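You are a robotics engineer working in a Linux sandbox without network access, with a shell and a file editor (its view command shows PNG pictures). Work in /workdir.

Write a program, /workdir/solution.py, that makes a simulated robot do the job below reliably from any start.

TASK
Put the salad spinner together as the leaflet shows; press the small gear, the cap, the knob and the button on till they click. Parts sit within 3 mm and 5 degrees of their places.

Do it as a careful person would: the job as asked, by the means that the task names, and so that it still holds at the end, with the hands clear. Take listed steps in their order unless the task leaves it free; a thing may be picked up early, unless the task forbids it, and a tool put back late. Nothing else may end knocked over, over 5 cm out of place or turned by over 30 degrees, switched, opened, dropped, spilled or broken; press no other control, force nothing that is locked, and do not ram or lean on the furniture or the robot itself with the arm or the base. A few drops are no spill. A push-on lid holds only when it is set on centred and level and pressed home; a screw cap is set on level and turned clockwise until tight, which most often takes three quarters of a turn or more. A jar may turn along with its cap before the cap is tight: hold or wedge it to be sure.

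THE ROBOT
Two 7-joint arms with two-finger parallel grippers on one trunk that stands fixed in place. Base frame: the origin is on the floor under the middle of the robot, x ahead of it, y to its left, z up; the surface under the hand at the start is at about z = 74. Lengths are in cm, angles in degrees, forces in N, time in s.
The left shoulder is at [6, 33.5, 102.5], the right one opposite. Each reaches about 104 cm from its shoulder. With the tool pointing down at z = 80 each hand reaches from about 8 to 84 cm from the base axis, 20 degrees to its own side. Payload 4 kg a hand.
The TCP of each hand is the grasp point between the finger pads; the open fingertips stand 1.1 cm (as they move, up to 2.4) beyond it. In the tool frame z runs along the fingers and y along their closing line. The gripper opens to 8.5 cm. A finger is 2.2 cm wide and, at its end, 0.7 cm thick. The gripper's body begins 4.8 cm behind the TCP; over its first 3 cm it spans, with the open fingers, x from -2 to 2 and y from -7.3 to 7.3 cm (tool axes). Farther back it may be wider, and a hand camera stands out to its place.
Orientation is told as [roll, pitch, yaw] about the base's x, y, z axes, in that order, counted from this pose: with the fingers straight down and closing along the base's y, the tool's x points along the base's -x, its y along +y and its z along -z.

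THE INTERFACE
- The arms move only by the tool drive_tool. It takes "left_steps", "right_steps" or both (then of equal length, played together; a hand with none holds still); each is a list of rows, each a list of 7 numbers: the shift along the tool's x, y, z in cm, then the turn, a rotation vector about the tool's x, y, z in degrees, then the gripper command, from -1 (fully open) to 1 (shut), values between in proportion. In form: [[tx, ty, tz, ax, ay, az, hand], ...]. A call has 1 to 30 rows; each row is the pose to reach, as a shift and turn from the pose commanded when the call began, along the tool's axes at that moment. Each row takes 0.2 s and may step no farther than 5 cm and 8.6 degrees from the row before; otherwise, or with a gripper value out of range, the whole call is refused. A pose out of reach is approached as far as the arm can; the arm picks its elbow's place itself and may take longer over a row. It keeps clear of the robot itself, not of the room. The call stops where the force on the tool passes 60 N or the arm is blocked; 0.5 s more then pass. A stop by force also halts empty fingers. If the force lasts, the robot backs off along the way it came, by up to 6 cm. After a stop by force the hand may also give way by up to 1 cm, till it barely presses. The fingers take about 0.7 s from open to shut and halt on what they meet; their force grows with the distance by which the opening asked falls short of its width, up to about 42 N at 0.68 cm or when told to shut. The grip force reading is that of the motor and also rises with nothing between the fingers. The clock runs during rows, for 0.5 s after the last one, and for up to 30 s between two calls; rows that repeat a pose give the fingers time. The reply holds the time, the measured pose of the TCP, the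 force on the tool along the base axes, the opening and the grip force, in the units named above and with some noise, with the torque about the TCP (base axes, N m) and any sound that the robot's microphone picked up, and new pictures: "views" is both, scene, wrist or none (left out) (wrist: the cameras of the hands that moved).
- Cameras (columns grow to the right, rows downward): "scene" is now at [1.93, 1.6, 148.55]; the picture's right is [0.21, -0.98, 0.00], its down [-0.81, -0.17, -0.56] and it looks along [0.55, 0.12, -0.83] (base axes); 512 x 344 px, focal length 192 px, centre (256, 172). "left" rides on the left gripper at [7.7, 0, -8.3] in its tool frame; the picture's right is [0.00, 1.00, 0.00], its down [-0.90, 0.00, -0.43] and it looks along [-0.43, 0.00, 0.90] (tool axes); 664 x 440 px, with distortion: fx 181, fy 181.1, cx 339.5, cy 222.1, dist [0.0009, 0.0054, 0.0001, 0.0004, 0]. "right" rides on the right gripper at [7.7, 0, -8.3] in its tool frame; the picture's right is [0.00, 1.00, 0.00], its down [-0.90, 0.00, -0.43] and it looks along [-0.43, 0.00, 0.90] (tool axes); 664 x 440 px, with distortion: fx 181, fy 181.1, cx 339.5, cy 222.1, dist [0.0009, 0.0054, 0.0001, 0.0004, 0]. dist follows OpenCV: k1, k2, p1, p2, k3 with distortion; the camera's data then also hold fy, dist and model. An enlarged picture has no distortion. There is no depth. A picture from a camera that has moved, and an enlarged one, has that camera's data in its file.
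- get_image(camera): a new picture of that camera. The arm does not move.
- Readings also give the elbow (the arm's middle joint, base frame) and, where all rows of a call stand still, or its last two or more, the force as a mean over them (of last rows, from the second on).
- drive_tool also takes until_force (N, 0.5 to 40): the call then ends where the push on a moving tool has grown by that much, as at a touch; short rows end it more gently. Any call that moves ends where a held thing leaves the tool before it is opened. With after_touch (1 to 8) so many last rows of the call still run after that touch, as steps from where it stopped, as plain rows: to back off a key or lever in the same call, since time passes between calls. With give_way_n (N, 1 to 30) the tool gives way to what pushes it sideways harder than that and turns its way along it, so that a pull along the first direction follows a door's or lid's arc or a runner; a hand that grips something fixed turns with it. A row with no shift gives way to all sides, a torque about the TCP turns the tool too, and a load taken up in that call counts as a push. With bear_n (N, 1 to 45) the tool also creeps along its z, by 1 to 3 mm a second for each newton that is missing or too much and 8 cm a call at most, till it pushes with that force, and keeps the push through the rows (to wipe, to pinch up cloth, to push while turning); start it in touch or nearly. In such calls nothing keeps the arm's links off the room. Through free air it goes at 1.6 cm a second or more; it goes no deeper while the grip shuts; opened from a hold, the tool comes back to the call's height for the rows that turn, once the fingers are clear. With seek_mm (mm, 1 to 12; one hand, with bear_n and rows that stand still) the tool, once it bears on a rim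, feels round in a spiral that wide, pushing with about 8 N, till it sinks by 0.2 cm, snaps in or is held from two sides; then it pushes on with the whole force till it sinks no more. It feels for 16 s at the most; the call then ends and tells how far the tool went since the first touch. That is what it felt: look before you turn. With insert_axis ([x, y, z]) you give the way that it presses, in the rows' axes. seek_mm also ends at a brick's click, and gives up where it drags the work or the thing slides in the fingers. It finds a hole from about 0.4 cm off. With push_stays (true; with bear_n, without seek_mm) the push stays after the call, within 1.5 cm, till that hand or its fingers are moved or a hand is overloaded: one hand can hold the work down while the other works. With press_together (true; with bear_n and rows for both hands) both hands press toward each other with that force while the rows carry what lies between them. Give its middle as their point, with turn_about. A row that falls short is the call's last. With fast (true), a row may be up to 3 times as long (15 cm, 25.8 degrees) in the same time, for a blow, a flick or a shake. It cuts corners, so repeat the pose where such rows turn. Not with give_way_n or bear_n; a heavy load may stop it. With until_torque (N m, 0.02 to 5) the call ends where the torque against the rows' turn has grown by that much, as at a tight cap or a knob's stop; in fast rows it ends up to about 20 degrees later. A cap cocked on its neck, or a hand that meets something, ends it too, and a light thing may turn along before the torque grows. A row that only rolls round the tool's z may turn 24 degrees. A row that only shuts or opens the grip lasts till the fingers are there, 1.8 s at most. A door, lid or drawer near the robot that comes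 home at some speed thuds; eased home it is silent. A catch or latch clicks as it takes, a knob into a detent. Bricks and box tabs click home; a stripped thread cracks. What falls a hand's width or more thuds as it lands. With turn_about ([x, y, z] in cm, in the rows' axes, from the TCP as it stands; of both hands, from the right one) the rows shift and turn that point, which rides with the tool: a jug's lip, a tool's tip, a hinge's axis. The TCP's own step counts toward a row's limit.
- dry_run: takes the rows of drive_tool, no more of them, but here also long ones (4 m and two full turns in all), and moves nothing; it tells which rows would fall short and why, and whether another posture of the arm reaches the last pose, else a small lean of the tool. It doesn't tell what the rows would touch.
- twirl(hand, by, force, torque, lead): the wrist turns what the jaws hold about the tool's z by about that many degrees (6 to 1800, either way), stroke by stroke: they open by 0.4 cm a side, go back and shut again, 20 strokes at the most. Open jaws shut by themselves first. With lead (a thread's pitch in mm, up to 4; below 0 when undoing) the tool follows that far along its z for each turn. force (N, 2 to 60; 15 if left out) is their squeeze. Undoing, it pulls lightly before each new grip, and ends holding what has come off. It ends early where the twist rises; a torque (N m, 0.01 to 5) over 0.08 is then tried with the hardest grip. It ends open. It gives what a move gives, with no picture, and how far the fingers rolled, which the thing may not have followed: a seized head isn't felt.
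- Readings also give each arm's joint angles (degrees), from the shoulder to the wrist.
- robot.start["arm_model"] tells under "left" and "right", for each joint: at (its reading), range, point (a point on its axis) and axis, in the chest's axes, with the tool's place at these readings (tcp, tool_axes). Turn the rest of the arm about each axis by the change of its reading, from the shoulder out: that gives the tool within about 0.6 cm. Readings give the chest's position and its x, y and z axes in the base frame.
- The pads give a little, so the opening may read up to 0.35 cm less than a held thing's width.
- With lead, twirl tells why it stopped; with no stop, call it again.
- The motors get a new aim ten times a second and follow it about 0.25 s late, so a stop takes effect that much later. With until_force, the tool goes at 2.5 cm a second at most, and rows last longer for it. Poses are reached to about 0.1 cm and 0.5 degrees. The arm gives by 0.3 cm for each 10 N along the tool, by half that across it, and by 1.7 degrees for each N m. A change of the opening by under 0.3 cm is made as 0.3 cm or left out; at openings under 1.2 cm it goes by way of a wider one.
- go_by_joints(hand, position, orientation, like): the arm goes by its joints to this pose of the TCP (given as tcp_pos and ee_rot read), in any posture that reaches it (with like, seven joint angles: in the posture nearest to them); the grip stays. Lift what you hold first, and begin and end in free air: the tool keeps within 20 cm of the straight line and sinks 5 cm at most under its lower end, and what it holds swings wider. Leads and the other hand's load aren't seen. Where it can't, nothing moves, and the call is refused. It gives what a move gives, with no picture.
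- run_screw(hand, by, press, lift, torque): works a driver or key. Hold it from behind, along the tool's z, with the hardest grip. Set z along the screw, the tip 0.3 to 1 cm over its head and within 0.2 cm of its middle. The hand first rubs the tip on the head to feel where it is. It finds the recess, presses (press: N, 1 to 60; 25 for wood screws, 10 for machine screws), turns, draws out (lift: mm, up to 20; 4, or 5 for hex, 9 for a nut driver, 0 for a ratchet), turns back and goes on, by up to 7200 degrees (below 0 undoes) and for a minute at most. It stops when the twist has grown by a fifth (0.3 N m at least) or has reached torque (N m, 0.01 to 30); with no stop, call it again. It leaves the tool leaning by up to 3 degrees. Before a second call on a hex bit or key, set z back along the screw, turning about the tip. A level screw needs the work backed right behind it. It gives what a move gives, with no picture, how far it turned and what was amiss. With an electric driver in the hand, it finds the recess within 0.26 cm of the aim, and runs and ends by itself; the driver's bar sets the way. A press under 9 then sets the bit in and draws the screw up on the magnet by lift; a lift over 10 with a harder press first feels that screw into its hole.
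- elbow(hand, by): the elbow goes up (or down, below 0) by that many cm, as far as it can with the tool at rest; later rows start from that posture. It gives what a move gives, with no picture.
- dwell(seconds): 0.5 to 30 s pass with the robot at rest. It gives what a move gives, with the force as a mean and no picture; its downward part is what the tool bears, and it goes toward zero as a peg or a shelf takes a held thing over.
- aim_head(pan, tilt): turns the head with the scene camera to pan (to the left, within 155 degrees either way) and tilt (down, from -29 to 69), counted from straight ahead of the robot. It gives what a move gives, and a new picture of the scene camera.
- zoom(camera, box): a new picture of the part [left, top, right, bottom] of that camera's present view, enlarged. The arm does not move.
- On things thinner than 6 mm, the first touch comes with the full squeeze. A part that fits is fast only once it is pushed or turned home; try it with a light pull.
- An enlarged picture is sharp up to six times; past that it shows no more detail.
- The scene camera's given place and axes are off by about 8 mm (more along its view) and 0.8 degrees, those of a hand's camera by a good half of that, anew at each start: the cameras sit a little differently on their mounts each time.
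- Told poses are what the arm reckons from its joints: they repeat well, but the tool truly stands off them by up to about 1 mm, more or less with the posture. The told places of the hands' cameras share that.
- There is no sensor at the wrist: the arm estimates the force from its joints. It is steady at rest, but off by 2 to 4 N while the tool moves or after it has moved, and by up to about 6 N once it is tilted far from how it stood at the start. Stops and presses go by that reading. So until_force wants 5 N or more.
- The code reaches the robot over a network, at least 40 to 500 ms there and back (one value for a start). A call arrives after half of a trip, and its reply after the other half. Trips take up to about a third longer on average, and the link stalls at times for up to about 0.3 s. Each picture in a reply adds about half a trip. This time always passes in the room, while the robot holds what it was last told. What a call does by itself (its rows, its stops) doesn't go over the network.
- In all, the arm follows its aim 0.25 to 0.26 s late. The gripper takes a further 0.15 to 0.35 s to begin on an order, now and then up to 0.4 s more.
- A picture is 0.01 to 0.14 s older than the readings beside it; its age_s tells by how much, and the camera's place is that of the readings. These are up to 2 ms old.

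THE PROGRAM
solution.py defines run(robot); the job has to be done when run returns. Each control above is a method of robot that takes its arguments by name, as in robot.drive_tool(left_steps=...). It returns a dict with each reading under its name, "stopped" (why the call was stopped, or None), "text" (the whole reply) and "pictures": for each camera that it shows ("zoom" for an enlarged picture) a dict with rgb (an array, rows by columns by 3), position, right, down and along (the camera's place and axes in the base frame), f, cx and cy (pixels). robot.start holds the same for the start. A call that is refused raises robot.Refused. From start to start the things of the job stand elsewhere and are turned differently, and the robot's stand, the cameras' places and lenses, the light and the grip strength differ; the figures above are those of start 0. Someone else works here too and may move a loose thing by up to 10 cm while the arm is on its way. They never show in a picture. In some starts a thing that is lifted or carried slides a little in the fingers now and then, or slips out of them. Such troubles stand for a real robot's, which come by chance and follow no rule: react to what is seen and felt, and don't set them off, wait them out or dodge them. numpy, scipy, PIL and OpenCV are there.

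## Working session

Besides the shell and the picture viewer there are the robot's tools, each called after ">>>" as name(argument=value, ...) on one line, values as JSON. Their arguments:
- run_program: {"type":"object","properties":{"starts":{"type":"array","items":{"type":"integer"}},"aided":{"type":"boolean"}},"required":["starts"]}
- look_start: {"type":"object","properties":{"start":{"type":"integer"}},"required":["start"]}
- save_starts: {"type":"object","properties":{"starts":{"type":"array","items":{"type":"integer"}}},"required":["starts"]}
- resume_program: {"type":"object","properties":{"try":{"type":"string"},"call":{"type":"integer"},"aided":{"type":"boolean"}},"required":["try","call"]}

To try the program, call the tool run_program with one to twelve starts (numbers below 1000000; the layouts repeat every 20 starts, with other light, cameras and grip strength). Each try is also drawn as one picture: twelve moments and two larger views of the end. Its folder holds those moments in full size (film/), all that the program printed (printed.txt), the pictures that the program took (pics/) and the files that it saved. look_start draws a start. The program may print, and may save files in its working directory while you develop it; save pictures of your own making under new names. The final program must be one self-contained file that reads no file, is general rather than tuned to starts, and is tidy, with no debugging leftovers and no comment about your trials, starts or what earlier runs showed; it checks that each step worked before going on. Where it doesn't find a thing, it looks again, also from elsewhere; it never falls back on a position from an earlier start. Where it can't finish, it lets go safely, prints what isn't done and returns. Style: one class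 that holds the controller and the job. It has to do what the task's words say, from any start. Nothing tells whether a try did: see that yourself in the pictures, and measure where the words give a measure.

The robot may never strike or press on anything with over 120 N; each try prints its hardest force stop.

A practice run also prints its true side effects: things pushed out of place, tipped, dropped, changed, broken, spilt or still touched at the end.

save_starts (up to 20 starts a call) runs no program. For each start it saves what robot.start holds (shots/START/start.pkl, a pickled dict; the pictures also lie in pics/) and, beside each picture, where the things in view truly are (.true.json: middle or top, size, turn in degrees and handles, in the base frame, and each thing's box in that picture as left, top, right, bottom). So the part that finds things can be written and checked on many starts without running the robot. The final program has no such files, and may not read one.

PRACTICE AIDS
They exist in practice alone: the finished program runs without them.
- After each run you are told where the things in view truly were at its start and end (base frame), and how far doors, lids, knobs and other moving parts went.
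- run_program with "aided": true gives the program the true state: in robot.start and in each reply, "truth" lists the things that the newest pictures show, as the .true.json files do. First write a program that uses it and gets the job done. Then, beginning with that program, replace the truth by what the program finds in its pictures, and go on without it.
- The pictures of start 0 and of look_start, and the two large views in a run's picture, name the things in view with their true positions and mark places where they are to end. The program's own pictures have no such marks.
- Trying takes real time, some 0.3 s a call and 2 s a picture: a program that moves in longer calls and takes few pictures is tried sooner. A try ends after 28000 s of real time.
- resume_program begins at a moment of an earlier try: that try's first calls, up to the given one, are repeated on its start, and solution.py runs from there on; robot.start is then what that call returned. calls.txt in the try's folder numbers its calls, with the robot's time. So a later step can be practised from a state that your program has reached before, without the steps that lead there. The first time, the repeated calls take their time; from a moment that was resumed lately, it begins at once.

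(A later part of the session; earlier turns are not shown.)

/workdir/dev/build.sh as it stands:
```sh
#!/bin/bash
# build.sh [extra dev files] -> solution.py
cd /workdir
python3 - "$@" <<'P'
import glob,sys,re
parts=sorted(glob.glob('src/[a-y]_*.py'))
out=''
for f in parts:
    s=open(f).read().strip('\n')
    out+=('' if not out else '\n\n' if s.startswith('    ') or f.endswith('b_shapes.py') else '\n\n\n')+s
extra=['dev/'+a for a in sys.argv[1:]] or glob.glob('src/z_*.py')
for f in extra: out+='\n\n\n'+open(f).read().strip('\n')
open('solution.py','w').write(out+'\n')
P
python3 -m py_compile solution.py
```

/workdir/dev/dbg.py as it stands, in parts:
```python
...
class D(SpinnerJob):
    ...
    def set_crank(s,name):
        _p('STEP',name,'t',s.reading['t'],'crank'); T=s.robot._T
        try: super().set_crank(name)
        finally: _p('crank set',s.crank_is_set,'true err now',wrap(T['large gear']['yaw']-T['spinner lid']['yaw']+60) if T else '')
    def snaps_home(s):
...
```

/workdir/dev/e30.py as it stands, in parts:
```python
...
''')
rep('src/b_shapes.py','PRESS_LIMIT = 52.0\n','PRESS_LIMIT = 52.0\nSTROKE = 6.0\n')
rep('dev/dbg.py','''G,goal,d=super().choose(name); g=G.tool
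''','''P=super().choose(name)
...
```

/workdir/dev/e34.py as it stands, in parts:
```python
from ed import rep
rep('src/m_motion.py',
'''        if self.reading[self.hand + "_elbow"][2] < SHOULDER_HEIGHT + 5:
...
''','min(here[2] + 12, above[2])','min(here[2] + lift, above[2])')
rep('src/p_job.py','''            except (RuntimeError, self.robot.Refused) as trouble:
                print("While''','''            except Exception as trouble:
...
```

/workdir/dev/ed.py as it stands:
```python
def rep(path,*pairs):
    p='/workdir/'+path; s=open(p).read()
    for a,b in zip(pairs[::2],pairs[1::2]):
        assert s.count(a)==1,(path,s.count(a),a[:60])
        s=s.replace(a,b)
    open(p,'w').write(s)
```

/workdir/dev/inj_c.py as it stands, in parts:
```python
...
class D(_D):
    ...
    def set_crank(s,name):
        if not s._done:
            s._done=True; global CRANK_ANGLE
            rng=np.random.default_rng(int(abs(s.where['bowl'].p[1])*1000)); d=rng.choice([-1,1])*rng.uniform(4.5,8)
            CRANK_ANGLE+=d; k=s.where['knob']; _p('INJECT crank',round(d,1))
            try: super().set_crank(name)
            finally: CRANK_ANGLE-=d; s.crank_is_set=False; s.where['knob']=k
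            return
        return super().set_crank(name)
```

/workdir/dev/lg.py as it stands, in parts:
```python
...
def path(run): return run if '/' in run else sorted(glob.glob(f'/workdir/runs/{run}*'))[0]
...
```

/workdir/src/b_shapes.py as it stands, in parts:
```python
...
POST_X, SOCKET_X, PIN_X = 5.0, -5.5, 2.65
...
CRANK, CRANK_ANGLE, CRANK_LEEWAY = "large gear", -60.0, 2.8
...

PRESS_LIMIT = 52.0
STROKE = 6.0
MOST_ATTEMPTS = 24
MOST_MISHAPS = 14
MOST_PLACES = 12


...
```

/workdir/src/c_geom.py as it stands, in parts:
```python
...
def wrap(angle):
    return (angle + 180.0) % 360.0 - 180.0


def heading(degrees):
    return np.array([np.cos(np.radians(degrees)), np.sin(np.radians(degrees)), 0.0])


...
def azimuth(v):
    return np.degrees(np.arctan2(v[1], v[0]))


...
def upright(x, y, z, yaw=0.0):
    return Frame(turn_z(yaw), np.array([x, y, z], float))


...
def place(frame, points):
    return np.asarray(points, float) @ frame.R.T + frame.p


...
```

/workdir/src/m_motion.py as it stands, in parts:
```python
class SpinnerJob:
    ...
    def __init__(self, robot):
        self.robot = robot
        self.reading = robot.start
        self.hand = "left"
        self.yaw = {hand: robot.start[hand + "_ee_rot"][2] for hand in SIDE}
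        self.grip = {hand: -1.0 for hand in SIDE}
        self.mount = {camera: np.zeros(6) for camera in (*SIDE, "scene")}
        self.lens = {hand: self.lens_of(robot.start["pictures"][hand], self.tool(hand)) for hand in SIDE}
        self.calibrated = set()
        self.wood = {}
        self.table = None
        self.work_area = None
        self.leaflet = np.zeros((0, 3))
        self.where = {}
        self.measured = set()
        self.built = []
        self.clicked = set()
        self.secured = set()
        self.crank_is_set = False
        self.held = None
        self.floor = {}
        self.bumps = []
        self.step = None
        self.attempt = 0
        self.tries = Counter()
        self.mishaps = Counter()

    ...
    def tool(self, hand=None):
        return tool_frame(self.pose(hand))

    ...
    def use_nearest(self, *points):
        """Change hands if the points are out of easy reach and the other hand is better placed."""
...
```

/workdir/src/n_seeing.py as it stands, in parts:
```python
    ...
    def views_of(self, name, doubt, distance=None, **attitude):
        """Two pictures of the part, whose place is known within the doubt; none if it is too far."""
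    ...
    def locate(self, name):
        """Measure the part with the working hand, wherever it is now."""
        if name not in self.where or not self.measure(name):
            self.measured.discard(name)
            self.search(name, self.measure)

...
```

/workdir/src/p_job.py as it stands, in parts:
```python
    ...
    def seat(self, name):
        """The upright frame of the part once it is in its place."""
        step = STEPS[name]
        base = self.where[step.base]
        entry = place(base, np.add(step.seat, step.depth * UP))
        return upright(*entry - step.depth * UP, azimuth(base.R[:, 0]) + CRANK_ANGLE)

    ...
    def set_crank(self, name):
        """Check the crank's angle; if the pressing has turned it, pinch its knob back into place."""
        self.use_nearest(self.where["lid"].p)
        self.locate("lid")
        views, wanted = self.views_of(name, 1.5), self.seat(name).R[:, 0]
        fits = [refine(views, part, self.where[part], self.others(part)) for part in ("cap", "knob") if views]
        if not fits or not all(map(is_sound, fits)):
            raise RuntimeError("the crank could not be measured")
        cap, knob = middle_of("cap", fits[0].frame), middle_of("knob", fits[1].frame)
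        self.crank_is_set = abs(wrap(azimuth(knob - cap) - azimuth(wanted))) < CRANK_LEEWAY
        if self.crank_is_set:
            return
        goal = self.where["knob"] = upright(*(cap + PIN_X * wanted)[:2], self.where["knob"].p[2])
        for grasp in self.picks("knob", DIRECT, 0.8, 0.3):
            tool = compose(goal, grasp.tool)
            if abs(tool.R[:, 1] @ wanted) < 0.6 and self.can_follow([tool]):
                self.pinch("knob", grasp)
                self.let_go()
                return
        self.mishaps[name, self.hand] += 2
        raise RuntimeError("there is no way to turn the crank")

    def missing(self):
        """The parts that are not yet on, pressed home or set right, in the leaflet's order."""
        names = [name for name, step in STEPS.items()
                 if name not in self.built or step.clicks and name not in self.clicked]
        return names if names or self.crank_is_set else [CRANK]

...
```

```bash
cd /workdir; cat src/c_geom.py src/d_fit.py
```

```text
# ------------------------------------------------------------------------------------- geometry
def unit(v):
    return np.asarray(v, float) / np.linalg.norm(v)


def wrap(angle):
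    return (angle + 180.0) % 360.0 - 180.0


def heading(degrees):
    return np.array([np.cos(np.radians(degrees)), np.sin(np.radians(degrees)), 0.0])


def directions(count):
    """So many directions, spread evenly from straight up to straight down."""
    heights = 1 - (2 * np.arange(count) + 1) / count
    return [heading(137.508 * k) * np.sqrt(1 - z * z) + z * UP for k, z in enumerate(heights)]


def azimuth(v):
    return np.degrees(np.arctan2(v[1], v[0]))


def angle_between(a, b):
    return np.degrees(np.arccos(np.clip(np.dot(unit(a), unit(b)), -1.0, 1.0)))


def angle_apart(a, b):
    """The angle by which one frame is turned against another."""
    return np.degrees(Rotation.from_matrix(a.R.T @ b.R).magnitude())


def turn(rotvec):
    return cv2.Rodrigues(np.asarray(rotvec, float))[0]


def turn_z(degrees):
    return turn(UP * np.radians(degrees))


def turn_onto(a, b):
    """The smallest rotation that takes direction a to direction b."""
    axis = np.cross(a, b)
    if np.linalg.norm(axis) < 1e-9:
        axis = np.cross(a, [0.6, 0.8, 0.0])
    return turn(unit(axis) * np.radians(angle_between(a, b)))


def upright(x, y, z, yaw=0.0):
    return Frame(turn_z(yaw), np.array([x, y, z], float))


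def compose(a, b):
    return Frame(a.R @ b.R, a.p + a.R @ b.p)


def inverse(a):
    return Frame(a.R.T, -a.R.T @ a.p)


def place(frame, points):
    return np.asarray(points, float) @ frame.R.T + frame.p


def local(frame, points):
    return (np.asarray(points, float) - frame.p) @ frame.R


def tilt_of(frame):
    return angle_between(frame.R[:, 2], UP)


def moved(frame, shift):
    return Frame(frame.R, frame.p + shift)


def middle_of(name, frame):
    return place(frame, [0, 0, PARTS[name].height / 2])


def frame_about(name, middle, axis):
    return Frame(turn_onto(UP, axis), middle - unit(axis) * PARTS[name].height / 2)


def end_for_end(name, frame):
    """The frame of the part turned over about the middle of its main body."""
    heights = SHAPES[name][0].corners[:, 1]
    pivot, axis = (heights.min() + heights.max()) / 2, frame.R[:, 2]
    return Frame(turn_onto(UP, -axis), frame.p + 2 * pivot * axis)


def deck_of(name, frame):
    """The middle of the level on which things come to rest on a large part."""
    return place(frame, [0, 0, next(step.seat[2] for step in STEPS.values() if step.base == name)])


def lowest_point(name, frame):
    return place(frame, SURFACES[name])[:, 2].min()


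def is_small(name):
    return PARTS[name].radius < 2


def size_of(name):
    """The scale on which a part is searched for: 1 for the small parts."""
    return max(PARTS[name].radius / 2.2, 1)


def tool_frame(pose):
    R = Rotation.from_euler("xyz", pose[3:], degrees=True).as_matrix() @ TOOL_DOWN
    return Frame(R, np.array(pose[:3], float))


def tip_depth(opening):
    """How far the fingertips stand beyond the TCP."""
    return np.sqrt(5.71 ** 2 - (opening / 2 - 0.5) ** 2) - 3.21


def hand_boxes(opening):
    """The hand as boxes [low corner, high corner] in the tool frame; the pads come first."""
    y, z = opening / 2, tip_depth(opening)
    layers = [(PAD_HALF_WIDTH, y, y + 0.72, z - PAD_LENGTH, z),
              (1.0, y, y + 1.35, z - 4.3, z - 0.6),
              (1.5, y, y + 3.3, z - 6.5, z - 4.2),
              (1.9, y, min(y + 5.5, 7.5), -9.5, z - 6.5)]
    boxes = []
    for half, inner, outer, back, front in layers:
        boxes += [[(-half, inner, back), (half, outer, front)],
                  [(-half, -outer, back), (half, -inner, front)]]
    boxes += [[(-2.0, -4.2, -10.0), (2.0, 4.2, -4.8)],
              [(-5.3, -2.6, -16.0), (5.3, 2.6, -8.2)],
              [(-4.5, -4.5, -16.0), (4.5, 4.5, -8.2)],
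              [(6.2, -1.4, -11.6), (9.8, 1.4, -8.2)],
              [(3.0, -4.8, -17.5), (8.0, 4.8, -13.7)],
              [(-4.7, -4.7, -35.0), (4.7, 4.7, -16.0)]]
    return np.array(boxes, float)


def hand_corners(opening):
    """The corners of the hand's boxes, eight to a box."""
    boxes = hand_boxes(opening)
    return np.stack([boxes[:, [i, j, k], [0, 1, 2]] for i, j, k in np.ndindex(2, 2, 2)], axis=1)


def hand_gap(tool, opening, points, enough=4.0):
    """The distance from the hand to the nearest of the points."""
    boxes, q = hand_boxes(opening), local(tool, points)
    q = q[np.all((q > boxes.min(axis=(0, 1)) - enough) & (q < boxes.max(axis=(0, 1)) + enough), axis=1)]
    outside = np.maximum(np.maximum(boxes[:, 0] - q[:, None], q[:, None] - boxes[:, 1]), 0)
    return float(np.sqrt((outside ** 2).sum(axis=2).min(initial=enough ** 2)))


def part_gap(name, frame, points):
    """The distance from the cylinder round a part to the nearest of the points."""
    x, y, z = local(frame, points).T
    radial = np.maximum(np.hypot(x, y) - PARTS[name].radius, 0)
    axial = np.maximum(np.maximum(-z, z - PARTS[name].height), 0)
    return float(np.hypot(radial, axial).min())


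def wrist_of(hand, tool):
    """The wrist's place as seen from the shoulder."""
    return tool.p - WRIST_TO_TCP * tool.R[:, 2] - [*SHOULDER[hand], SHOULDER_HEIGHT]


def twist_of(hand, tool):
    """How far the tool is turned outward from the wrist's stop, where the camera faces the shoulder."""
    yaw = azimuth(tool.R[:, 1]) - 90
    return 150 + wrap(SIDE[hand] * (yaw - azimuth(wrist_of(hand, tool))) - 150)


def reaches(hand, tool):
    """Whether the arm can hold the tool there with its elbow up, clear of the other arm."""
    wrist = wrist_of(hand, tool)
    span, along = np.linalg.norm(wrist), unit(wrist)
    column = place(tool, [(0, 0, 0), (0, 0, -WRIST_TO_TCP)])[:, :2] - SHOULDER[hand] * [1, -1]
    if (not WRIST_RANGE[0] < span < WRIST_RANGE[1] or np.hypot(*wrist[:2]) < 24
            or np.linalg.norm(column, axis=1).min() < 19):
        return False
    share = (UPPER_ARM ** 2 - FOREARM ** 2 + span ** 2) / (2 * span)
    elbow = share * along + np.sqrt(UPPER_ARM ** 2 - share ** 2) * unit(UP - along[2] * along)
    return angle_between(wrist - elbow, tool.R[:, 2]) < 106 and 20 < twist_of(hand, tool) < 290


def pose_of(hand, tool):
    """The tool frame as a pose, with its yaw in the turn that the wrist can reach there."""
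    roll, pitch, yaw = Rotation.from_matrix(tool.R @ TOOL_DOWN).as_euler("xyz", degrees=True)
    about = azimuth(wrist_of(hand, tool)) + SIDE[hand] * twist_of(hand, tool)
    return np.array([*tool.p, roll, pitch, about + wrap(yaw - about)])


def raised(hand, pose, height):
    """The pose at another height, drawn toward the shoulder if the arm is too short for it."""
    pose = np.array([*pose[:2], height, *pose[3:]])
    wrist = wrist_of(hand, tool_frame(pose))
    longest = np.sqrt(max(WRIST_RANGE[1] ** 2 - wrist[2] ** 2, 0))
    pose[:2] -= unit(wrist[:2]) * max(np.linalg.norm(wrist[:2]) - longest, 0)
    return pose


def between(poses, step, degrees):
    """Poses along the straight lines through the given ones, without the first."""
    path = []
    for a, b in zip(poses[:-1], poses[1:]):
        count = max(np.linalg.norm((b - a)[:3]) / step, np.abs((b - a)[3:]).sum() / degrees)
        path += list(np.linspace(a, b, int(count) + 2)[1:])
    return path


def end_grasps(name, R, play):
    """Grasps of a lying part by its two ends, deepest first, with the tool's axes R in its frame."""
    length = PARTS[name].height
    for overshoot, offset in itertools.product((0.6, 0.45, 0.3, 0.1), (0, 0.35, -0.35, 0.7, -0.7)):
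        point = UP * length / 2 + R @ [offset, 0, overshoot - tip_depth(length)]
        yield Grasp(Frame(R, point), 90, length, length + 2 * play, 0.5 + overshoot - abs(offset) / 3)


def side_grasps(name, pitch, spin, play):
    """Grasps of the part, deepest first: the tool in its frame, and the length of each pad's hold.

    The fingers lean from the part's axis by pitch, close across the heading spin and come with
    some play on each side.  Beyond a pitch of 90 degrees they come from the part's base, and stay
    clear of the table when it is laid down.
    """
    band = TEETH.get(name, BANDS[name]) if abs(pitch) > 90 else BANDS[name]
    R = tool_frame([0, 0, 0, 0, pitch, spin]).R
    rise, run = PAD_HALF_WIDTH * np.abs([np.sin(np.radians(pitch)), np.cos(np.radians(pitch))])
    outward = np.sign(pitch) * -heading(spin)
    free_end = band.low if name in TEETH else 0.15
    if abs(pitch) < 40:
        heights, beyond = np.arange(band.low + rise, band.high, 0.15), [0.0]
    elif abs(pitch) <= 90:
        heights, beyond = np.arange(free_end, band.high, 0.15) + rise, np.arange(0.7, 0, -0.15)
    else:
        heights = np.arange(PARTS[name].height - 0.2, 0, -0.15) - rise
        beyond = min(0.7, band.radius - 0.25 - run) - np.array([0, 0.15, 0.3])
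    axis = np.array([(band.x, 0, z) for z in np.arange(min(band.low, free_end), band.high, 0.05)])
    for height, overshoot in itertools.product(heights, beyond):
        tips = Frame(R, np.array([band.x, 0, height]) + overshoot * outward)
        x, _, z = local(tips, axis).T
        hold = 0.05 * np.count_nonzero((np.abs(x) < PAD_HALF_WIDTH - 0.1) & (z < -0.05))
        if hold > 0.45:
            tool = moved(tips, -R[:, 2] * tip_depth(2 * band.radius))
            yield Grasp(tool, pitch, 2 * band.radius, 2 * (band.radius + play), min(hold, 1.5))
# ------------------------------------------------------------------------- fitting model edges
def aimed(view, mount):
    """The view with its told place and axes corrected by the mount's error."""
    return SimpleNamespace(**{**vars(view), "eye": view.told_eye + view.told_axes.T @ mount[3:],
                              "axes": turn(mount[:3]) @ view.told_axes})


def project(view, points):
    q = (np.asarray(points, float) - view.eye) @ view.axes.T
    return q[..., :2] / np.maximum(q[..., 2:], 1e-3) * view.f + view.centre


def in_picture(view, pixels, margin=4):
    return np.all((pixels > margin) & (pixels < view.size - 1 - margin), axis=-1)


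def behind_solids(points, eye, shape):
    """Which points the shape hides from the eye, all in the shape's frame."""
    hidden = np.zeros(len(points), bool)
    dx, dy, dz = (eye - points).T[:, :, None]
    for solid in shape:
        if solid.clear:
            continue
        x, y, z = (points - solid.at).T[:, :, None]
        (r0, z0), (r1, z1) = solid.corners[:-1].T, solid.corners[1:].T
        with np.errstate(all="ignore"):
            t = (z0 - z) / dz
            r = np.hypot(x + t * dx, y + t * dy)
            hit = (z0 == z1) & (t > 0) & (t < 1) & ((r - r0) * (r - r1) < 0)
            slope = (r1 - r0) / (z1 - z0)
            radius, growth = r0 + slope * (z - z0), slope * dz
            a, b = dx * dx + dy * dy - growth ** 2, x * dx + y * dy - radius * growth
            root = np.sqrt(b * b - a * (x * x + y * y - radius ** 2))
            for t in ((-b - root) / a, (-b + root) / a):
                hit |= (t > 0) & (t < 1) & ((z + t * dz - z0) * (z + t * dz - z1) < 0)
        hidden |= hit.any(axis=1)
    return hidden


def behind_hand(view, points, margin=0.04):
    """Which points the camera's own gripper hides."""
    if view.tool is None:
        return np.zeros(len(points), bool)
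    boxes = hand_boxes(view.opening)[:-3]
    eye = local(view.tool, view.eye)
    way = (local(view.tool, points) - eye)[:, None, :]
    with np.errstate(all="ignore"):
        low, high = (boxes[:, 0] - margin - eye) / way, (boxes[:, 1] + margin - eye) / way
    enter, leave = np.minimum(low, high).max(axis=2), np.maximum(low, high).min(axis=2)
    return np.any((enter < leave) & (leave > 0) & (enter < 1), axis=1)


def model_edges(shape, eye, spacing):
    """Points and tangents along the rings and outlines that the shape shows to the eye."""
    points, tangents, normals = [], [], []

    def add(solid, radius, height, angle, tangent, normal):
        c, s = np.cos(angle), np.sin(angle)
        points.append(np.column_stack([radius * c, radius * s, height + 0 * c]) + solid.at)
        tangents.append(np.column_stack([tangent[0] * c - tangent[1] * s,
                                         tangent[0] * s + tangent[1] * c, tangent[2] + 0 * c]))
        normals.append(np.column_stack([normal[0] * c, normal[0] * s, normal[1] + 0 * c]))

    for solid in shape:
        steps = np.diff(solid.corners, axis=0)
        lengths = np.linalg.norm(steps, axis=1)
        outward = steps[:, ::-1] * [1, -1] / lengths[:, None]
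        e = eye - solid.at
        for i in np.flatnonzero(solid.kinds):
            radius, height = solid.corners[i]
            count = int(np.clip(2 * np.pi * radius / spacing, 14, 140))
            angle = (np.arange(count) + 0.5) * 2 * np.pi / count
            before, after = outward[i - 1] if i else [0, 0.5], outward[min(i, len(steps) - 1)]
            if solid.kinds[i] == ROUND:
                way = np.column_stack([e[0] * np.cos(angle) + e[1] * np.sin(angle) - radius,
                                       np.full(count, e[2] - height)])
                angle = angle[(way @ before) * (way @ after) < 0]
            add(solid, radius, height, angle, (0, 1, 0), unit(before + after))
        for i in np.flatnonzero((solid.kinds[1:] != BLANK) & (outward[:, 0] > 0.2)):
            cosine = ((outward[i] @ solid.corners[i] - outward[i, 1] * e[2])
                      / (outward[i, 0] * np.hypot(e[0], e[1]) + 1e-9))
            count = int(min(lengths[i] * np.hypot(e[0], e[1]) / np.linalg.norm(e) / spacing, 40))
            if abs(cosine) < 1 and count:
                line = solid.corners[i] + np.outer((np.arange(count) + 0.5) / count, steps[i])
                for sign in (-1, 1):
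                    angle = np.full(count, np.arctan2(e[1], e[0]) + sign * np.arccos(cosine))
                    add(solid, *line.T, angle, (steps[i, 0], 0, steps[i, 1]), outward[i])
    points, tangents, normals = np.vstack(points), np.vstack(tangents), np.vstack(normals)
    seen = ~behind_solids(points + 0.012 * normals, eye, shape)
    return points[seen], tangents[seen]


def in_sight(view, points, others):
    """Which points the view shows, with other shapes standing about."""
    seen = in_picture(view, project(view, points)) & ~behind_hand(view, points)
    for shape, frame in others:
        seen &= ~behind_solids(local(frame, points), local(frame, view.eye), shape)
    return seen


def expected_edges(view, shape, frame, others=(), spacing=7):
    """Where the shape's edges should show: points in its frame, pixels and normals."""
    eye = local(frame, view.eye)
    points, tangents = model_edges(shape, eye, spacing * np.linalg.norm(eye) / view.f)
    world = place(frame, points)
    pixels = project(view, world)
    along = project(view, world + 0.01 * tangents @ frame.R.T) - pixels
    normals = along[:, ::-1] * [1, -1] / (np.linalg.norm(along, axis=1)[:, None] + 1e-12)
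    seen = in_sight(view, world, others)
    return points[seen], pixels[seen], normals[seen]


def nearest_edges(view, pixels, normals, window):
    """Offset along each normal to the likeliest edge in the picture, and its weight."""
    if not len(pixels):
        return np.zeros(0), np.zeros(0)
    steps = np.arange(-int(window) - 2, int(window) + 3)
    across = normals[:, ::-1] * [-1, 1]
    profile = 0.0
    for side in (-2, 0, 2):
        line = (pixels + side * across)[:, None, :] + steps[:, None] * normals[:, None, :]
        profile = profile + cv2.remap(view.image, line.astype(np.float32), None, cv2.INTER_LINEAR,
                                      borderMode=cv2.BORDER_REPLICATE) / 3
    slope = np.linalg.norm(profile[:, 2:] - profile[:, :-2], axis=2) / 2
    a, b, c = slope[:, :-2], slope[:, 1:-1], slope[:, 2:]
    peak = (b > a) & (b >= c)
    offsets = steps[2:-2] + np.where(peak, 0.5 * (a - c) / np.minimum(a - 2 * b + c, -1e-6), 0)
    weights = np.where(peak, b ** 3 / (b ** 3 + view.faint ** 3), 0)
    best = np.argmax(weights * np.exp(-0.5 * (offsets / (0.6 * window)) ** 2), axis=1)
    rows = np.arange(len(best))
    return offsets[rows, best], weights[rows, best]


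def edge_maps(view):
    """How much each pixel looks like an edge, for eight directions of the edge's normal."""
    if not view.maps:
        gx, gy = (cv2.Sobel(view.image, cv2.CV_32F, *order) / 8 for order in ((1, 0), (0, 1)))
        for k in range(8):
            c, s = float(np.cos(k * np.pi / 8)), float(np.sin(k * np.pi / 8))
            power, cross = ((gx * c + gy * s) ** 2).sum(axis=2), ((gy * c - gx * s) ** 2).sum(axis=2)
            edge = cv2.GaussianBlur(power / (power + 4 * cross + 3 * view.faint ** 2), (0, 0), 1.3)
            view.maps.append(np.pad(edge - cv2.GaussianBlur(edge, (0, 0), 5), MAP_BORDER))
    return view.maps


def direction_bins(normals):
    return np.round(np.arctan2(normals[:, 1], normals[:, 0]) * 8 / np.pi).astype(int) % 8


def shift_scores(view, pixels, normals, reach):
    """For each shift in the picture, how well the expected edges then lie on real ones."""
    maps = edge_maps(view)
    size = 2 * reach + 1
    total = np.zeros((size, size), np.float32)
    for (u, v), k in zip(np.round(pixels).astype(int) + MAP_BORDER - reach, direction_bins(normals)):
        total += maps[k][v:v + size, u:u + size]
    return total


def slide_and_scale(view, pixels, normals, leeway):
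    """The expected edges, laid best on real ones; leeway is the doubt as a share of the range."""
    if not len(pixels):
        return pixels
    reach = min(int(leeway * view.f) + 1, MAP_BORDER - 20)
    offsets = pixels - pixels.mean(axis=0)
    radius = np.linalg.norm(offsets, axis=1).max() + 1e-6
    steps = min(int(0.7 * leeway * radius / 2 + 0.5), 6)
    best, found = -np.inf, pixels
    for growth in np.arange(-steps, steps + 1) * 2 / radius:
        scores = shift_scores(view, pixels + growth * offsets, normals, reach)
        if scores.max() > best:
            v, u = np.unravel_index(np.argmax(scores), scores.shape)
            best, found = scores.max(), pixels + growth * offsets + [u - reach, v - reach]
    return found


def fit_shape(views, shape, guess, spread, search=0.0, others=(), mount=None, windows=(5, 4, 3, 3, 2)):
    """Fit the shape's frame to the edges in the views.

    spread gives how far the guess may be off: along x, y, z in cm, in tilt and in spin in degrees.
    search (cm) first slides the model over each picture.  With mount, the camera's mounting error
    is fitted too.  Each view may be off by the small error of the arm's own reckoning.
    The result's support is the share of the expected edges that the worst view confirms.
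    """
    pivot = np.array([0.0, 0.0, np.mean([s.corners[:, 1].mean() for s in shape])])
    start = place(guess, pivot)
    mount_spread = [1e-7] * 6 if mount is None else [0.012] * 3 + [0.6] * 3
    prior = np.concatenate([spread[:3], np.radians([spread[3], spread[3], spread[4]]), mount_spread,
                            [0.03 if len(views) > 1 else 1e-5] * (3 * len(views))])
    state = np.zeros(len(prior))

    def unpack():
        R = guess.R @ turn([state[3], state[4], 0]) @ turn([0, 0, state[5]])
        cameras = [aimed(v, v.mount if mount is None else mount + state[6:12]) for v in views]
        for k, camera in enumerate(cameras):
            camera.eye = camera.eye + state[12 + 3 * k:15 + 3 * k]
        return Frame(R, start + state[:3] - R @ pivot), cameras

    for window in ([0, 0] if search else []) + list(windows):
        frame, cameras = unpack()
        matches = []
        for camera in cameras:
            points, pixels, normals = expected_edges(camera, shape, frame, others)
            if window:
                offsets, weights = nearest_edges(camera, pixels, normals, window)
                found = pixels + offsets[:, None] * normals
            else:
                leeway = search / np.linalg.norm(start - camera.eye)
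                found = slide_and_scale(camera, pixels, normals, leeway)
                weights = np.ones(len(pixels))
            matches.append((points, found, normals, weights * 60 / max(len(points), 60)))
        for _ in range(3):
            frame, cameras = unpack()
            normal_matrix, gradient = np.diag(prior ** -2.0), state / prior ** 2
            for k, (camera, (points, found, normals, weights)) in enumerate(zip(cameras, matches)):
                world = place(frame, points)
                q = (world - camera.eye) @ camera.axes.T
                error = ((project(camera, world) - found) * normals).sum(axis=1)
                g = np.column_stack([normals, -(normals * q[:, :2]).sum(axis=1) / q[:, 2]])
                g *= camera.f / q[:, 2:]
                G = g @ camera.axes
                J = np.zeros((len(points), len(state)))
                J[:, :3], J[:, 12 + 3 * k:15 + 3 * k] = G, -G
                moment = np.cross(world - start - state[:3], G)
                J[:, 3:6] = moment @ np.column_stack([guess.R[:, :2], frame.R[:, 2]])
                J[:, 6:9], J[:, 9:12] = np.cross(q, g), -G @ camera.told_axes.T
                w = weights / (1 + (3 * error / (window or 60)) ** 2) / (1 if window else 25)
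                normal_matrix += J.T @ (J * w[:, None])
                gradient += J.T @ (w * error)
            state -= np.linalg.solve(normal_matrix, gradient)
    frame, cameras = unpack()
    confirmed, counts = [], []
    for camera in cameras:
        _, pixels, normals = expected_edges(camera, shape, frame, others)
        offsets, weights = nearest_edges(camera, pixels, normals, 2.5)
        confirmed.append(float((weights * np.exp(-0.5 * (offsets / 0.9) ** 2)).sum()))
        counts.append(len(pixels))
    return SimpleNamespace(frame=frame, mount=None if mount is None else mount + state[6:12],
                           support=min(c / max(n, 12) for c, n in zip(confirmed, counts)),
                           confirmed=sum(confirmed), expected=sum(counts), cameras=cameras)


def make_view(picture, mount, tool=None, opening=0.0):
    """A picture made ready for measuring, with the gripper that may be in the way."""
    u, _, vt = np.linalg.svd(np.array([picture["right"], picture["down"], picture["along"]], float))
    rgb = picture["rgb"].astype(np.float32)
    image = cv2.GaussianBlur(255 * (rgb / 255) ** 0.75, (0, 0), 0.9)
    grain = float(np.median(np.linalg.norm(image[:, 2:] - image[:, :-2], axis=2))) / 2
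    view = SimpleNamespace(rgb=rgb, image=image, faint=0.8 + 1.5 * grain, maps=[], f=picture["f"],
                           centre=np.array([picture["cx"], picture["cy"]]) - 0.5, mount=mount,
                           told_eye=np.array(picture["position"], float), told_axes=u @ vt,
                           size=np.array(rgb.shape[1::-1]), tool=tool, opening=opening)
    return aimed(view, mount)
```

```bash
cd /workdir; cat src/e_find.py
```

```text
# ------------------------------------------------------------------------------ finding by colour
def wood_colour(view):
    """The table's colour in a wide view; all other colours are judged against it."""
    grid = np.array([(x, y, TABLE) for x in range(30, 80) for y in range(-55, 56)], float)
    pixels = project(view, grid)
    u, v = pixels[in_picture(view, pixels) & ~behind_hand(view, grid)].astype(int).T
    colours = view.rgb[v, u] + 4
    red, blue = np.log(colours[:, ::2] / colours[:, 1:2]).T
    wooden = (red > -0.1) & (red < 0.5) & (blue > -1.0) & (blue < -0.25)
    return np.median(colours[wooden] if wooden.sum() > 20 else colours, axis=0)


def colour_maps(rgb, wood):
    """For each colour of the scene, how much each pixel shows it, from 0 to 1."""
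    r, light, b = np.moveaxis(np.log((cv2.GaussianBlur(rgb, (0, 0), 0.8) + 4) / wood), 2, 0)
    red, blue = r - light, b - light
    grey = (np.abs(red) < 0.45) & (blue > 0.2)
    dark = np.clip(light, -1.2, 0)
    wooden = np.float32((np.abs(red - 0.07) < 0.25) & (dark - 0.62 < blue) & (blue < 0.2) & (dark > -1.2))
    weight, shade = (cv2.blur(image, (61, 61)) for image in (wooden, wooden * dark))
    unshaded = light - shade / (weight + 0.1)
    maps = {"green": (red < -0.5) & (light > -1.3),
            "red": red > 0.55,
            "yellow": (blue < -0.9) & (red > -0.35) & (light > -0.2),
            "white": grey * np.clip((unshaded - 0.08) / 0.32, 0, 1),
            "grey": grey & (blue > 0.3) & (light > -0.35),
            "black": (grey | (light < -1.1)) * (red < 0.45) * np.clip(-2.2 * light - 0.5, 0, 1),
            "wood": wooden * (np.abs(unshaded + 0.1) < 0.6),
            "board": grey & (red < -0.2) & (blue > 0.36) & (np.abs(light + 0.15) < 0.42),
            "glass": (np.abs(red + 0.12) < 0.13) & (np.abs(blue - 0.25) < 0.15) & (np.abs(light) < 0.25)}
    return {name: image.astype(np.float32) for name, image in maps.items()}


def ring_mean(image, inner, outer):
    """The mean of the image over a ring about each pixel."""
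    distance = np.hypot(*np.mgrid[-int(outer):int(outer) + 1, -int(outer):int(outer) + 1])
    kernel = ((distance >= inner) & (distance <= outer)).astype(np.float32)
    return cv2.filter2D(image, -1, kernel / kernel.sum())


def patch_score(image, radius):
    """How much each pixel is the middle of a patch of this size that stands by itself."""
    return ring_mean(image, 0, radius) - ring_mean(image, 1.25 * radius + 4, 1.9 * radius + 6)


def sample(image, pixels):
    where = np.asarray(pixels, np.float32)
    values = cv2.remap(image, where.reshape(-1, where.shape[-2], 2), None, cv2.INTER_LINEAR)
    return values.reshape(where.shape[:-1] + image.shape[2:])


def plan_view(views, wood, floor=TABLE):
    """The views' colours as seen from above, laid out 1 cm over the floor; later views cover."""
    points, maps = np.dstack([MAP_GRID, np.full(MAP_GRID.shape[:2], floor + 1)]), {}
    for view in views:
        pixels = project(view, points)
        hidden = behind_hand(view, points[::4, ::4].reshape(-1, 3), 0.3).reshape(len(points) // 4, -1)
        seen = in_picture(view, pixels, 2) & ~np.kron(hidden, np.ones((4, 4), bool))
        for colour, image in colour_maps(view.rgb, wood).items():
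            maps[colour] = np.where(seen, sample(image, pixels), maps.get(colour, np.float32(0)))
    return SimpleNamespace(points=points, maps=maps, eye=views[0].eye, floor=floor)


def on_map(points):
    """The pixels of a plan view that lie over the points."""
    return (np.asarray(points)[..., :2] - MAP_GRID[0, 0]) * MAP_SCALE


def hull_area(pixels):
    """The part of a plan view within the convex hull of the pixels."""
    area = np.zeros(MAP_GRID.shape[:2], np.uint8)
    return cv2.fillConvexPoly(area, cv2.convexHull(np.int32(pixels)), 1) > 0


def table_area(plan):
    """The part of the plan view that the table covers."""
    spans = []
    for share in plan.maps["wood"].mean(axis=1), plan.maps["wood"].mean(axis=0):
        wooden = share > 0.45 * share.max()
        spans.append(np.logical_or.accumulate(wooden) & np.logical_or.accumulate(wooden[::-1])[::-1])
    return np.outer(*spans)


def leaflet_area(plan):
    """The part of the plan view that the standing leaflet covers."""
    paper = (plan.maps["white"] > 0.6).astype(np.uint8)
    paper = cv2.morphologyEx(paper, cv2.MORPH_CLOSE, np.ones((5, 5)))
    paper = cv2.morphologyEx(paper, cv2.MORPH_OPEN, np.ones((4, 4)))
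    area = np.zeros(paper.shape, bool)
    for outline in cv2.findContours(paper, cv2.RETR_EXTERNAL, cv2.CHAIN_APPROX_SIMPLE)[0]:
        hull = cv2.convexHull(outline)
        if cv2.contourArea(hull) > 500 * MAP_SCALE ** 2 and hull[:, 0, 0].min() > 35 * MAP_SCALE:
            area |= hull_area(hull)
    return area


def leaflet_points(area):
    """The leaflet as a wall that leans back from the near edge of its area."""
    foot = [row[covered][0] for row, covered in zip(MAP_GRID[::4], area[::4]) if covered.any()]
    return np.array([(x + 0.3 * rise, y, TABLE + 1 + rise)
                     for x, y in foot for rise in range(27)]).reshape(-1, 3)


def at_height(eye, points, height):
    """Where the lines from the eye through the points are at this height."""
    return eye + (points - eye) * (height - eye[2]) / np.minimum(points[..., 2:] - eye[2], -1)


def covered_area(plan, name, frame):
    """The part of the plan view that a part covers."""
    points = place(frame, surface_points([s for s in SHAPES[name] if not s.clear], 1.0))
    return hull_area(on_map(at_height(plan.eye, points, plan.floor + 1)))


def sightings(plan, name, table, known, near=None, count=3):
    """Upright frames where the part may stand on the plan view's floor, the likeliest first.

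    known holds the frames of parts that might be mistaken for it; near is where it is expected.
    """
    part = PARTS[name]
    radius, colour = part.patch * MAP_SCALE, plan.maps[part.colour]
    score = patch_score(colour * (1 if part.patch > 4 else np.maximum(table, 0.3)), radius)
    if part.patch < 4:
        ground = ["glass"] if name == "bowl" else {"wood", "board", "green"} - {part.colour}
        around = np.max([plan.maps[kind] for kind in ground] + [~table], axis=0)
        share = ring_mean(around, 1.25 * radius + 4, 1.9 * radius + 10)
        score *= np.clip(1.4 * share, 0.2, 1)
    for other, frame in known.items():
        if other != name and {PARTS[other].colour, part.colour} in ({part.colour}, {"white", "grey"}):
            score *= 1 - 0.7 * covered_area(plan, other, frame)
    score *= np.maximum(table, 0.3)
    if near is not None:
        score /= 1 + (np.linalg.norm(MAP_GRID - near[:2], axis=2) / 40) ** 4
    found, least = [], max(0.4 * score.max(), 0.1)
    while len(found) < count and score.max() > least:
        v, u = np.unravel_index(np.argmax(score), score.shape)
        x, y, _ = at_height(plan.eye, plan.points[v, u], plan.floor + part.patch_height)
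        found.append(upright(x, y, plan.floor))
        cv2.circle(score, (int(u), int(v)), int(radius + 2 * MAP_SCALE), 0, -1)
    return found


# -------------------------------------------------------------------------- searching for a pose
def shrunk(view, factor):
    image = cv2.resize(view.image, None, fx=1 / factor, fy=1 / factor, interpolation=cv2.INTER_AREA)
    return SimpleNamespace(**{**vars(view), "image": image, "maps": [], "f": view.f / factor,
                              "centre": (view.centre + 0.5) / factor - 0.5,
                              "size": np.array(image.shape[1::-1])})


def cube(reach, step):
    line = np.arange(-reach, reach + step / 2, step)
    return np.stack(np.meshgrid(line, line, line), axis=-1).reshape(len(line) ** 2, -1, 3)


def colour_centre(views, wood, name, guess):
    """The point near the guess at which all the views show a patch of the part's colour."""
    scale = max(PARTS[name].radius / 3, 1)
    offsets, scores = scale * cube(3.6, 0.15), []
    grid = np.dstack(np.meshgrid(np.arange(-90, 91), np.arange(-90, 91))) * scale / 10
    for view in views:
        facing = turn_onto(UP, view.eye - guess)
        colour = colour_maps(view.rgb, wood)[PARTS[name].colour]
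        image = sample(colour, project(view, guess + grid @ facing[:, :2].T))
        q, distance = offsets @ facing, np.linalg.norm(view.eye - guess)
        pixels = 90 + 10 / scale * q[..., :2] * distance / (distance - q[..., 2:])
        scores.append(sample(patch_score(image, 11 / scale * PARTS[name].patch), pixels))
    score = (np.mean(scores, axis=0) + np.min(scores, axis=0)) * (guess[2] + offsets[..., 2] > TABLE + 0.5)
    return guess + offsets.reshape(-1, 3)[np.argmax(score)]


def colour_share(views, wood, name, frame, others):
    """How much of the part, taken to be in this frame, shows its colour."""
    middle, shares = middle_of(name, frame), []
    points = middle + 0.85 * (place(frame, SURFACES[name][::7]) - middle)
    kinds = {"white", "grey"} if PARTS[name].colour in ("white", "grey") else {PARTS[name].colour}
    for view in views:
        maps = colour_maps(view.rgb, wood)
        u, v = project(view, points[in_sight(view, points, others)]).astype(int).T
        shares += list(np.max([maps[kind][v, u] for kind in kinds], axis=0))
    return float(np.mean(shares)) if shares else 0.0


def merit(fit):
    return fit.confirmed - 0.45 * fit.expected


def is_sound(fit, share=0.55):
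    """Whether every view, and this share of all the expected edges, bears the fit out."""
    return fit.support > 0.42 and fit.confirmed > share * fit.expected


def refine(views, name, guess, others=()):
    """Fit the part's main body from a rough guess, first in smaller pictures."""
    shape, spread = SHAPES[name][:1], (*[0.3 * size_of(name)] * 3, 10, 1e-3)
    for factor in (2,) if is_small(name) else (4, 2):
        guess = fit_shape([shrunk(view, factor) for view in views], shape, guess, spread,
                          others=others, windows=(7, 6, 5, 4, 3)).frame
    return fit_shape(views, shape, guess, spread, others=others, windows=(7, 5, 4, 3, 2))


def either_end(views, name, guess, others, lead=0.0):
    """Fit the part as guessed, or end for end if that does better by the lead."""
    same, other = (refine(views, name, frame, others) for frame in (guess, end_for_end(name, guess)))
    return other if merit(other) > merit(same) + lead * same.expected else same


def coarse_views(views, name, middle):
    """The views on the scale at which the part is searched for near this point."""
    return [shrunk(view, size_of(name) * view.f / np.linalg.norm(middle - view.eye) / 16)
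            for view in views]


def pose_trials(coarse, name, middle, axes, others):
    """For each axis, the frame near the middle in which the part lies best on edges, scored."""
    shape, shifts, slide = SHAPES[name][:1], size_of(name) * cube(1.3, 0.1), 38
    offsets = [project(view, middle + shifts) - project(view, middle) + slide for view in coarse]
    for axis in axes:
        frame, score = frame_about(name, middle, axis), 0.0
        for view, offset in zip(coarse, offsets):
            _, pixels, normals = expected_edges(view, shape, frame, others, 3)
            score = score + sample(shift_scores(view, pixels, normals, slide), offset)
        yield score.max(), moved(frame, shifts.reshape(-1, 3)[np.argmax(score)])


def best_distinct(trials, count, differ):
    """The best frames of the scored ones that all differ from each other."""
    frames = []
    for _, frame in sorted(trials, key=lambda trial: -trial[0]):
        if len(frames) < count and all(differ(frame, other) for other in frames):
            frames.append(frame)
    return frames


def search_pose(views, name, middle, others=()):
    """The best fit of a part whose middle is about known, whichever way it lies."""
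    trials = pose_trials(coarse_views(views, name, middle), name, middle, directions(300), others)
    starts = best_distinct(trials, 8, lambda a, b: angle_between(a.R[:, 2], b.R[:, 2]) > 22)
    best = max((refine(views, name, start, others) for start in starts), key=merit)
    return either_end(views, name, best.frame, others)


def outline_sightings(views, wood, name, shape, lid):
    """Frames in which the part may lie on the lid, by the edges that the lid's shape leaves over."""
    floor = deck_of("lid", lid)
    coarse = coarse_views(views, name, floor)
    for view, full in zip(coarse, views):
        colour = cv2.resize(colour_maps(full.rgb, wood)[PARTS[name].colour], tuple(view.size))
        masks = [cv2.erode(colour, np.ones((7, 7))) for _ in range(8)]
        _, pixels, normals = expected_edges(view, shape, lid, spacing=2)
        for pixel, k in zip(np.int32(pixels), direction_bins(normals)):
            for step in (-1, 0, 1):
                cv2.circle(masks[(k + step) % 8], pixel.tolist(), 4, 0, -1)
        view.maps = [image * np.pad(mask, MAP_BORDER) for image, mask in zip(edge_maps(view), masks)]
    cells = [floor + [x, y, 1.6] for x, y in itertools.product(np.arange(-7.5, 8, 2.5), repeat=2)
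             if np.hypot(x, y) < 9]
    trials = [trial for cell in cells
              for trial in pose_trials(coarse, name, cell, directions(120)[:60], [(shape, lid)])]
    return best_distinct(trials, 3, lambda a, b: np.linalg.norm(
        middle_of(name, a) - middle_of(name, b)) > 2.5)


def find_spin(views, shape, frame, others):
    """The frame turned about its axis so that the shape's posts lie on edges."""
    def score(spin):
        spun = Frame(frame.R @ turn_z(spin), frame.p)
        edges = [expected_edges(view, shape[1:], spun, [*others, (shape[:1], frame)]) for view in views]
        return sum(shift_scores(view, pixels, normals, 4).max()
                   for view, (_, pixels, normals) in zip(views, edges))

    return Frame(frame.R @ turn_z(max(range(0, 360, 3), key=score)), frame.p)


def fit_large(views, name, guess, others=(), shift=2.0, rise=0.4, tilt=4.0, mount=None, shape=None):
    """Fit a large part that stands about as guessed, however it is turned about its axis."""
    shape, spread, search = shape or SHAPES[name], (shift, shift, rise, tilt, 1e-3), 0.8 * shift
    if not shape[-1].at.any():
        return fit_shape(views, shape, guess, spread, search, others, mount)
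    fit = fit_shape(views, shape[:1], guess, spread, search, others, mount)
    frame = find_spin(fit.cameras, shape, fit.frame, others)
    starts = [Frame(frame.R @ turn_z(spin), frame.p) for spin in (0, -2.5, 2.5, -5, 5)]
    return max((fit_shape(views, shape, start, (*spread[:4], 3), 0, others, fit.mount)
                for start in starts), key=merit)
```

```bash
cd /workdir/dev; python3 - <<'P'
import os; os.chdir('/workdir')
import sys; sys.path.insert(0,'dev')
from ed import rep
rep('src/p_job.py',
'''        """Check the crank's angle; if the pressing has turned it, pinch its knob back into place."""
        self.use_nearest(self.where["lid"].p)
        self.locate("lid")
        views, wanted = self.views_of(name, 1.5), self.seat(name).R[:, 0]
''','''        """Check the crank's angle; if the pressing has turned it, pinch its knob back into place.

        Each pinch makes up for the error that the earlier ones have left.
        """
        self.use_nearest(self.where["lid"].p)
        self.locate("lid")
        views, wanted = self.views_of(name, 1.5), azimuth(self.seat(name).R[:, 0])
''',
'''        self.crank_is_set = abs(wrap(azimuth(knob - cap) - azimuth(wanted))) < CRANK_LEEWAY
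        if self.crank_is_set:
            return
        goal = self.where["knob"] = upright(*(cap + PIN_X * wanted)[:2], self.where["knob"].p[2])
''','''        self.crank_errors.append(wrap(azimuth(knob - cap) - wanted))
        if self.crank_is_set():
            return
        arm = heading(wanted - np.clip(0.6 * sum(self.crank_errors[1:]), -5, 5))
        goal = self.where["knob"] = upright(*(cap + PIN_X * arm)[:2], self.where["knob"].p[2])
''',
'''abs(tool.R[:, 1] @ wanted) < 0.6''','''abs(tool.R[:, 1] @ arm) < 0.6''',
'''    def missing(self):
''','''    def crank_is_set(self):
        return bool(self.crank_errors) and abs(self.crank_errors[-1]) < CRANK_LEEWAY

    def missing(self):
''',
'''names if names or self.crank_is_set else [CRANK]''','''names if names or self.crank_is_set() else [CRANK]''')
rep('src/m_motion.py','''        self.crank_is_set = False
''','''        self.crank_errors = []
''')
rep('dev/dbg.py',"s.crank_is_set,'true","s.crank_is_set(),'true")
rep('dev/inj_c.py',"s.crank_is_set=False;","s.crank_errors=[];")
rep('src/b_shapes.py','''PRESS_LIMIT = 52.0
STROKE = 6.0
MOST_ATTEMPTS = 24
MOST_MISHAPS = 14
MOST_PLACES = 12
''','''# The hardest press, the length of a push that frees a part, and the bounds on trying again.
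PRESS_LIMIT = 52.0
STROKE = 6.0
MOST_ATTEMPTS = 24
MOST_MISHAPS = 14
MOST_PLACES = 12
''')
P
cd /workdir; cat dev/inj_c.py; dev/build.sh rec.py dbg.py inj_c.py
```

```text
_D=D
class D(_D):
    _done=False
    def set_crank(s,name):
        if not s._done:
            s._done=True; global CRANK_ANGLE
            rng=np.random.default_rng(int(abs(s.where['bowl'].p[1])*1000)); d=rng.choice([-1,1])*rng.uniform(4.5,8)
            CRANK_ANGLE+=d; k=s.where['knob']; _p('INJECT crank',round(d,1))
            try: super().set_crank(name)
            finally: CRANK_ANGLE-=d; s.crank_errors=[]; s.where['knob']=k
            return
        return super().set_crank(name)
```

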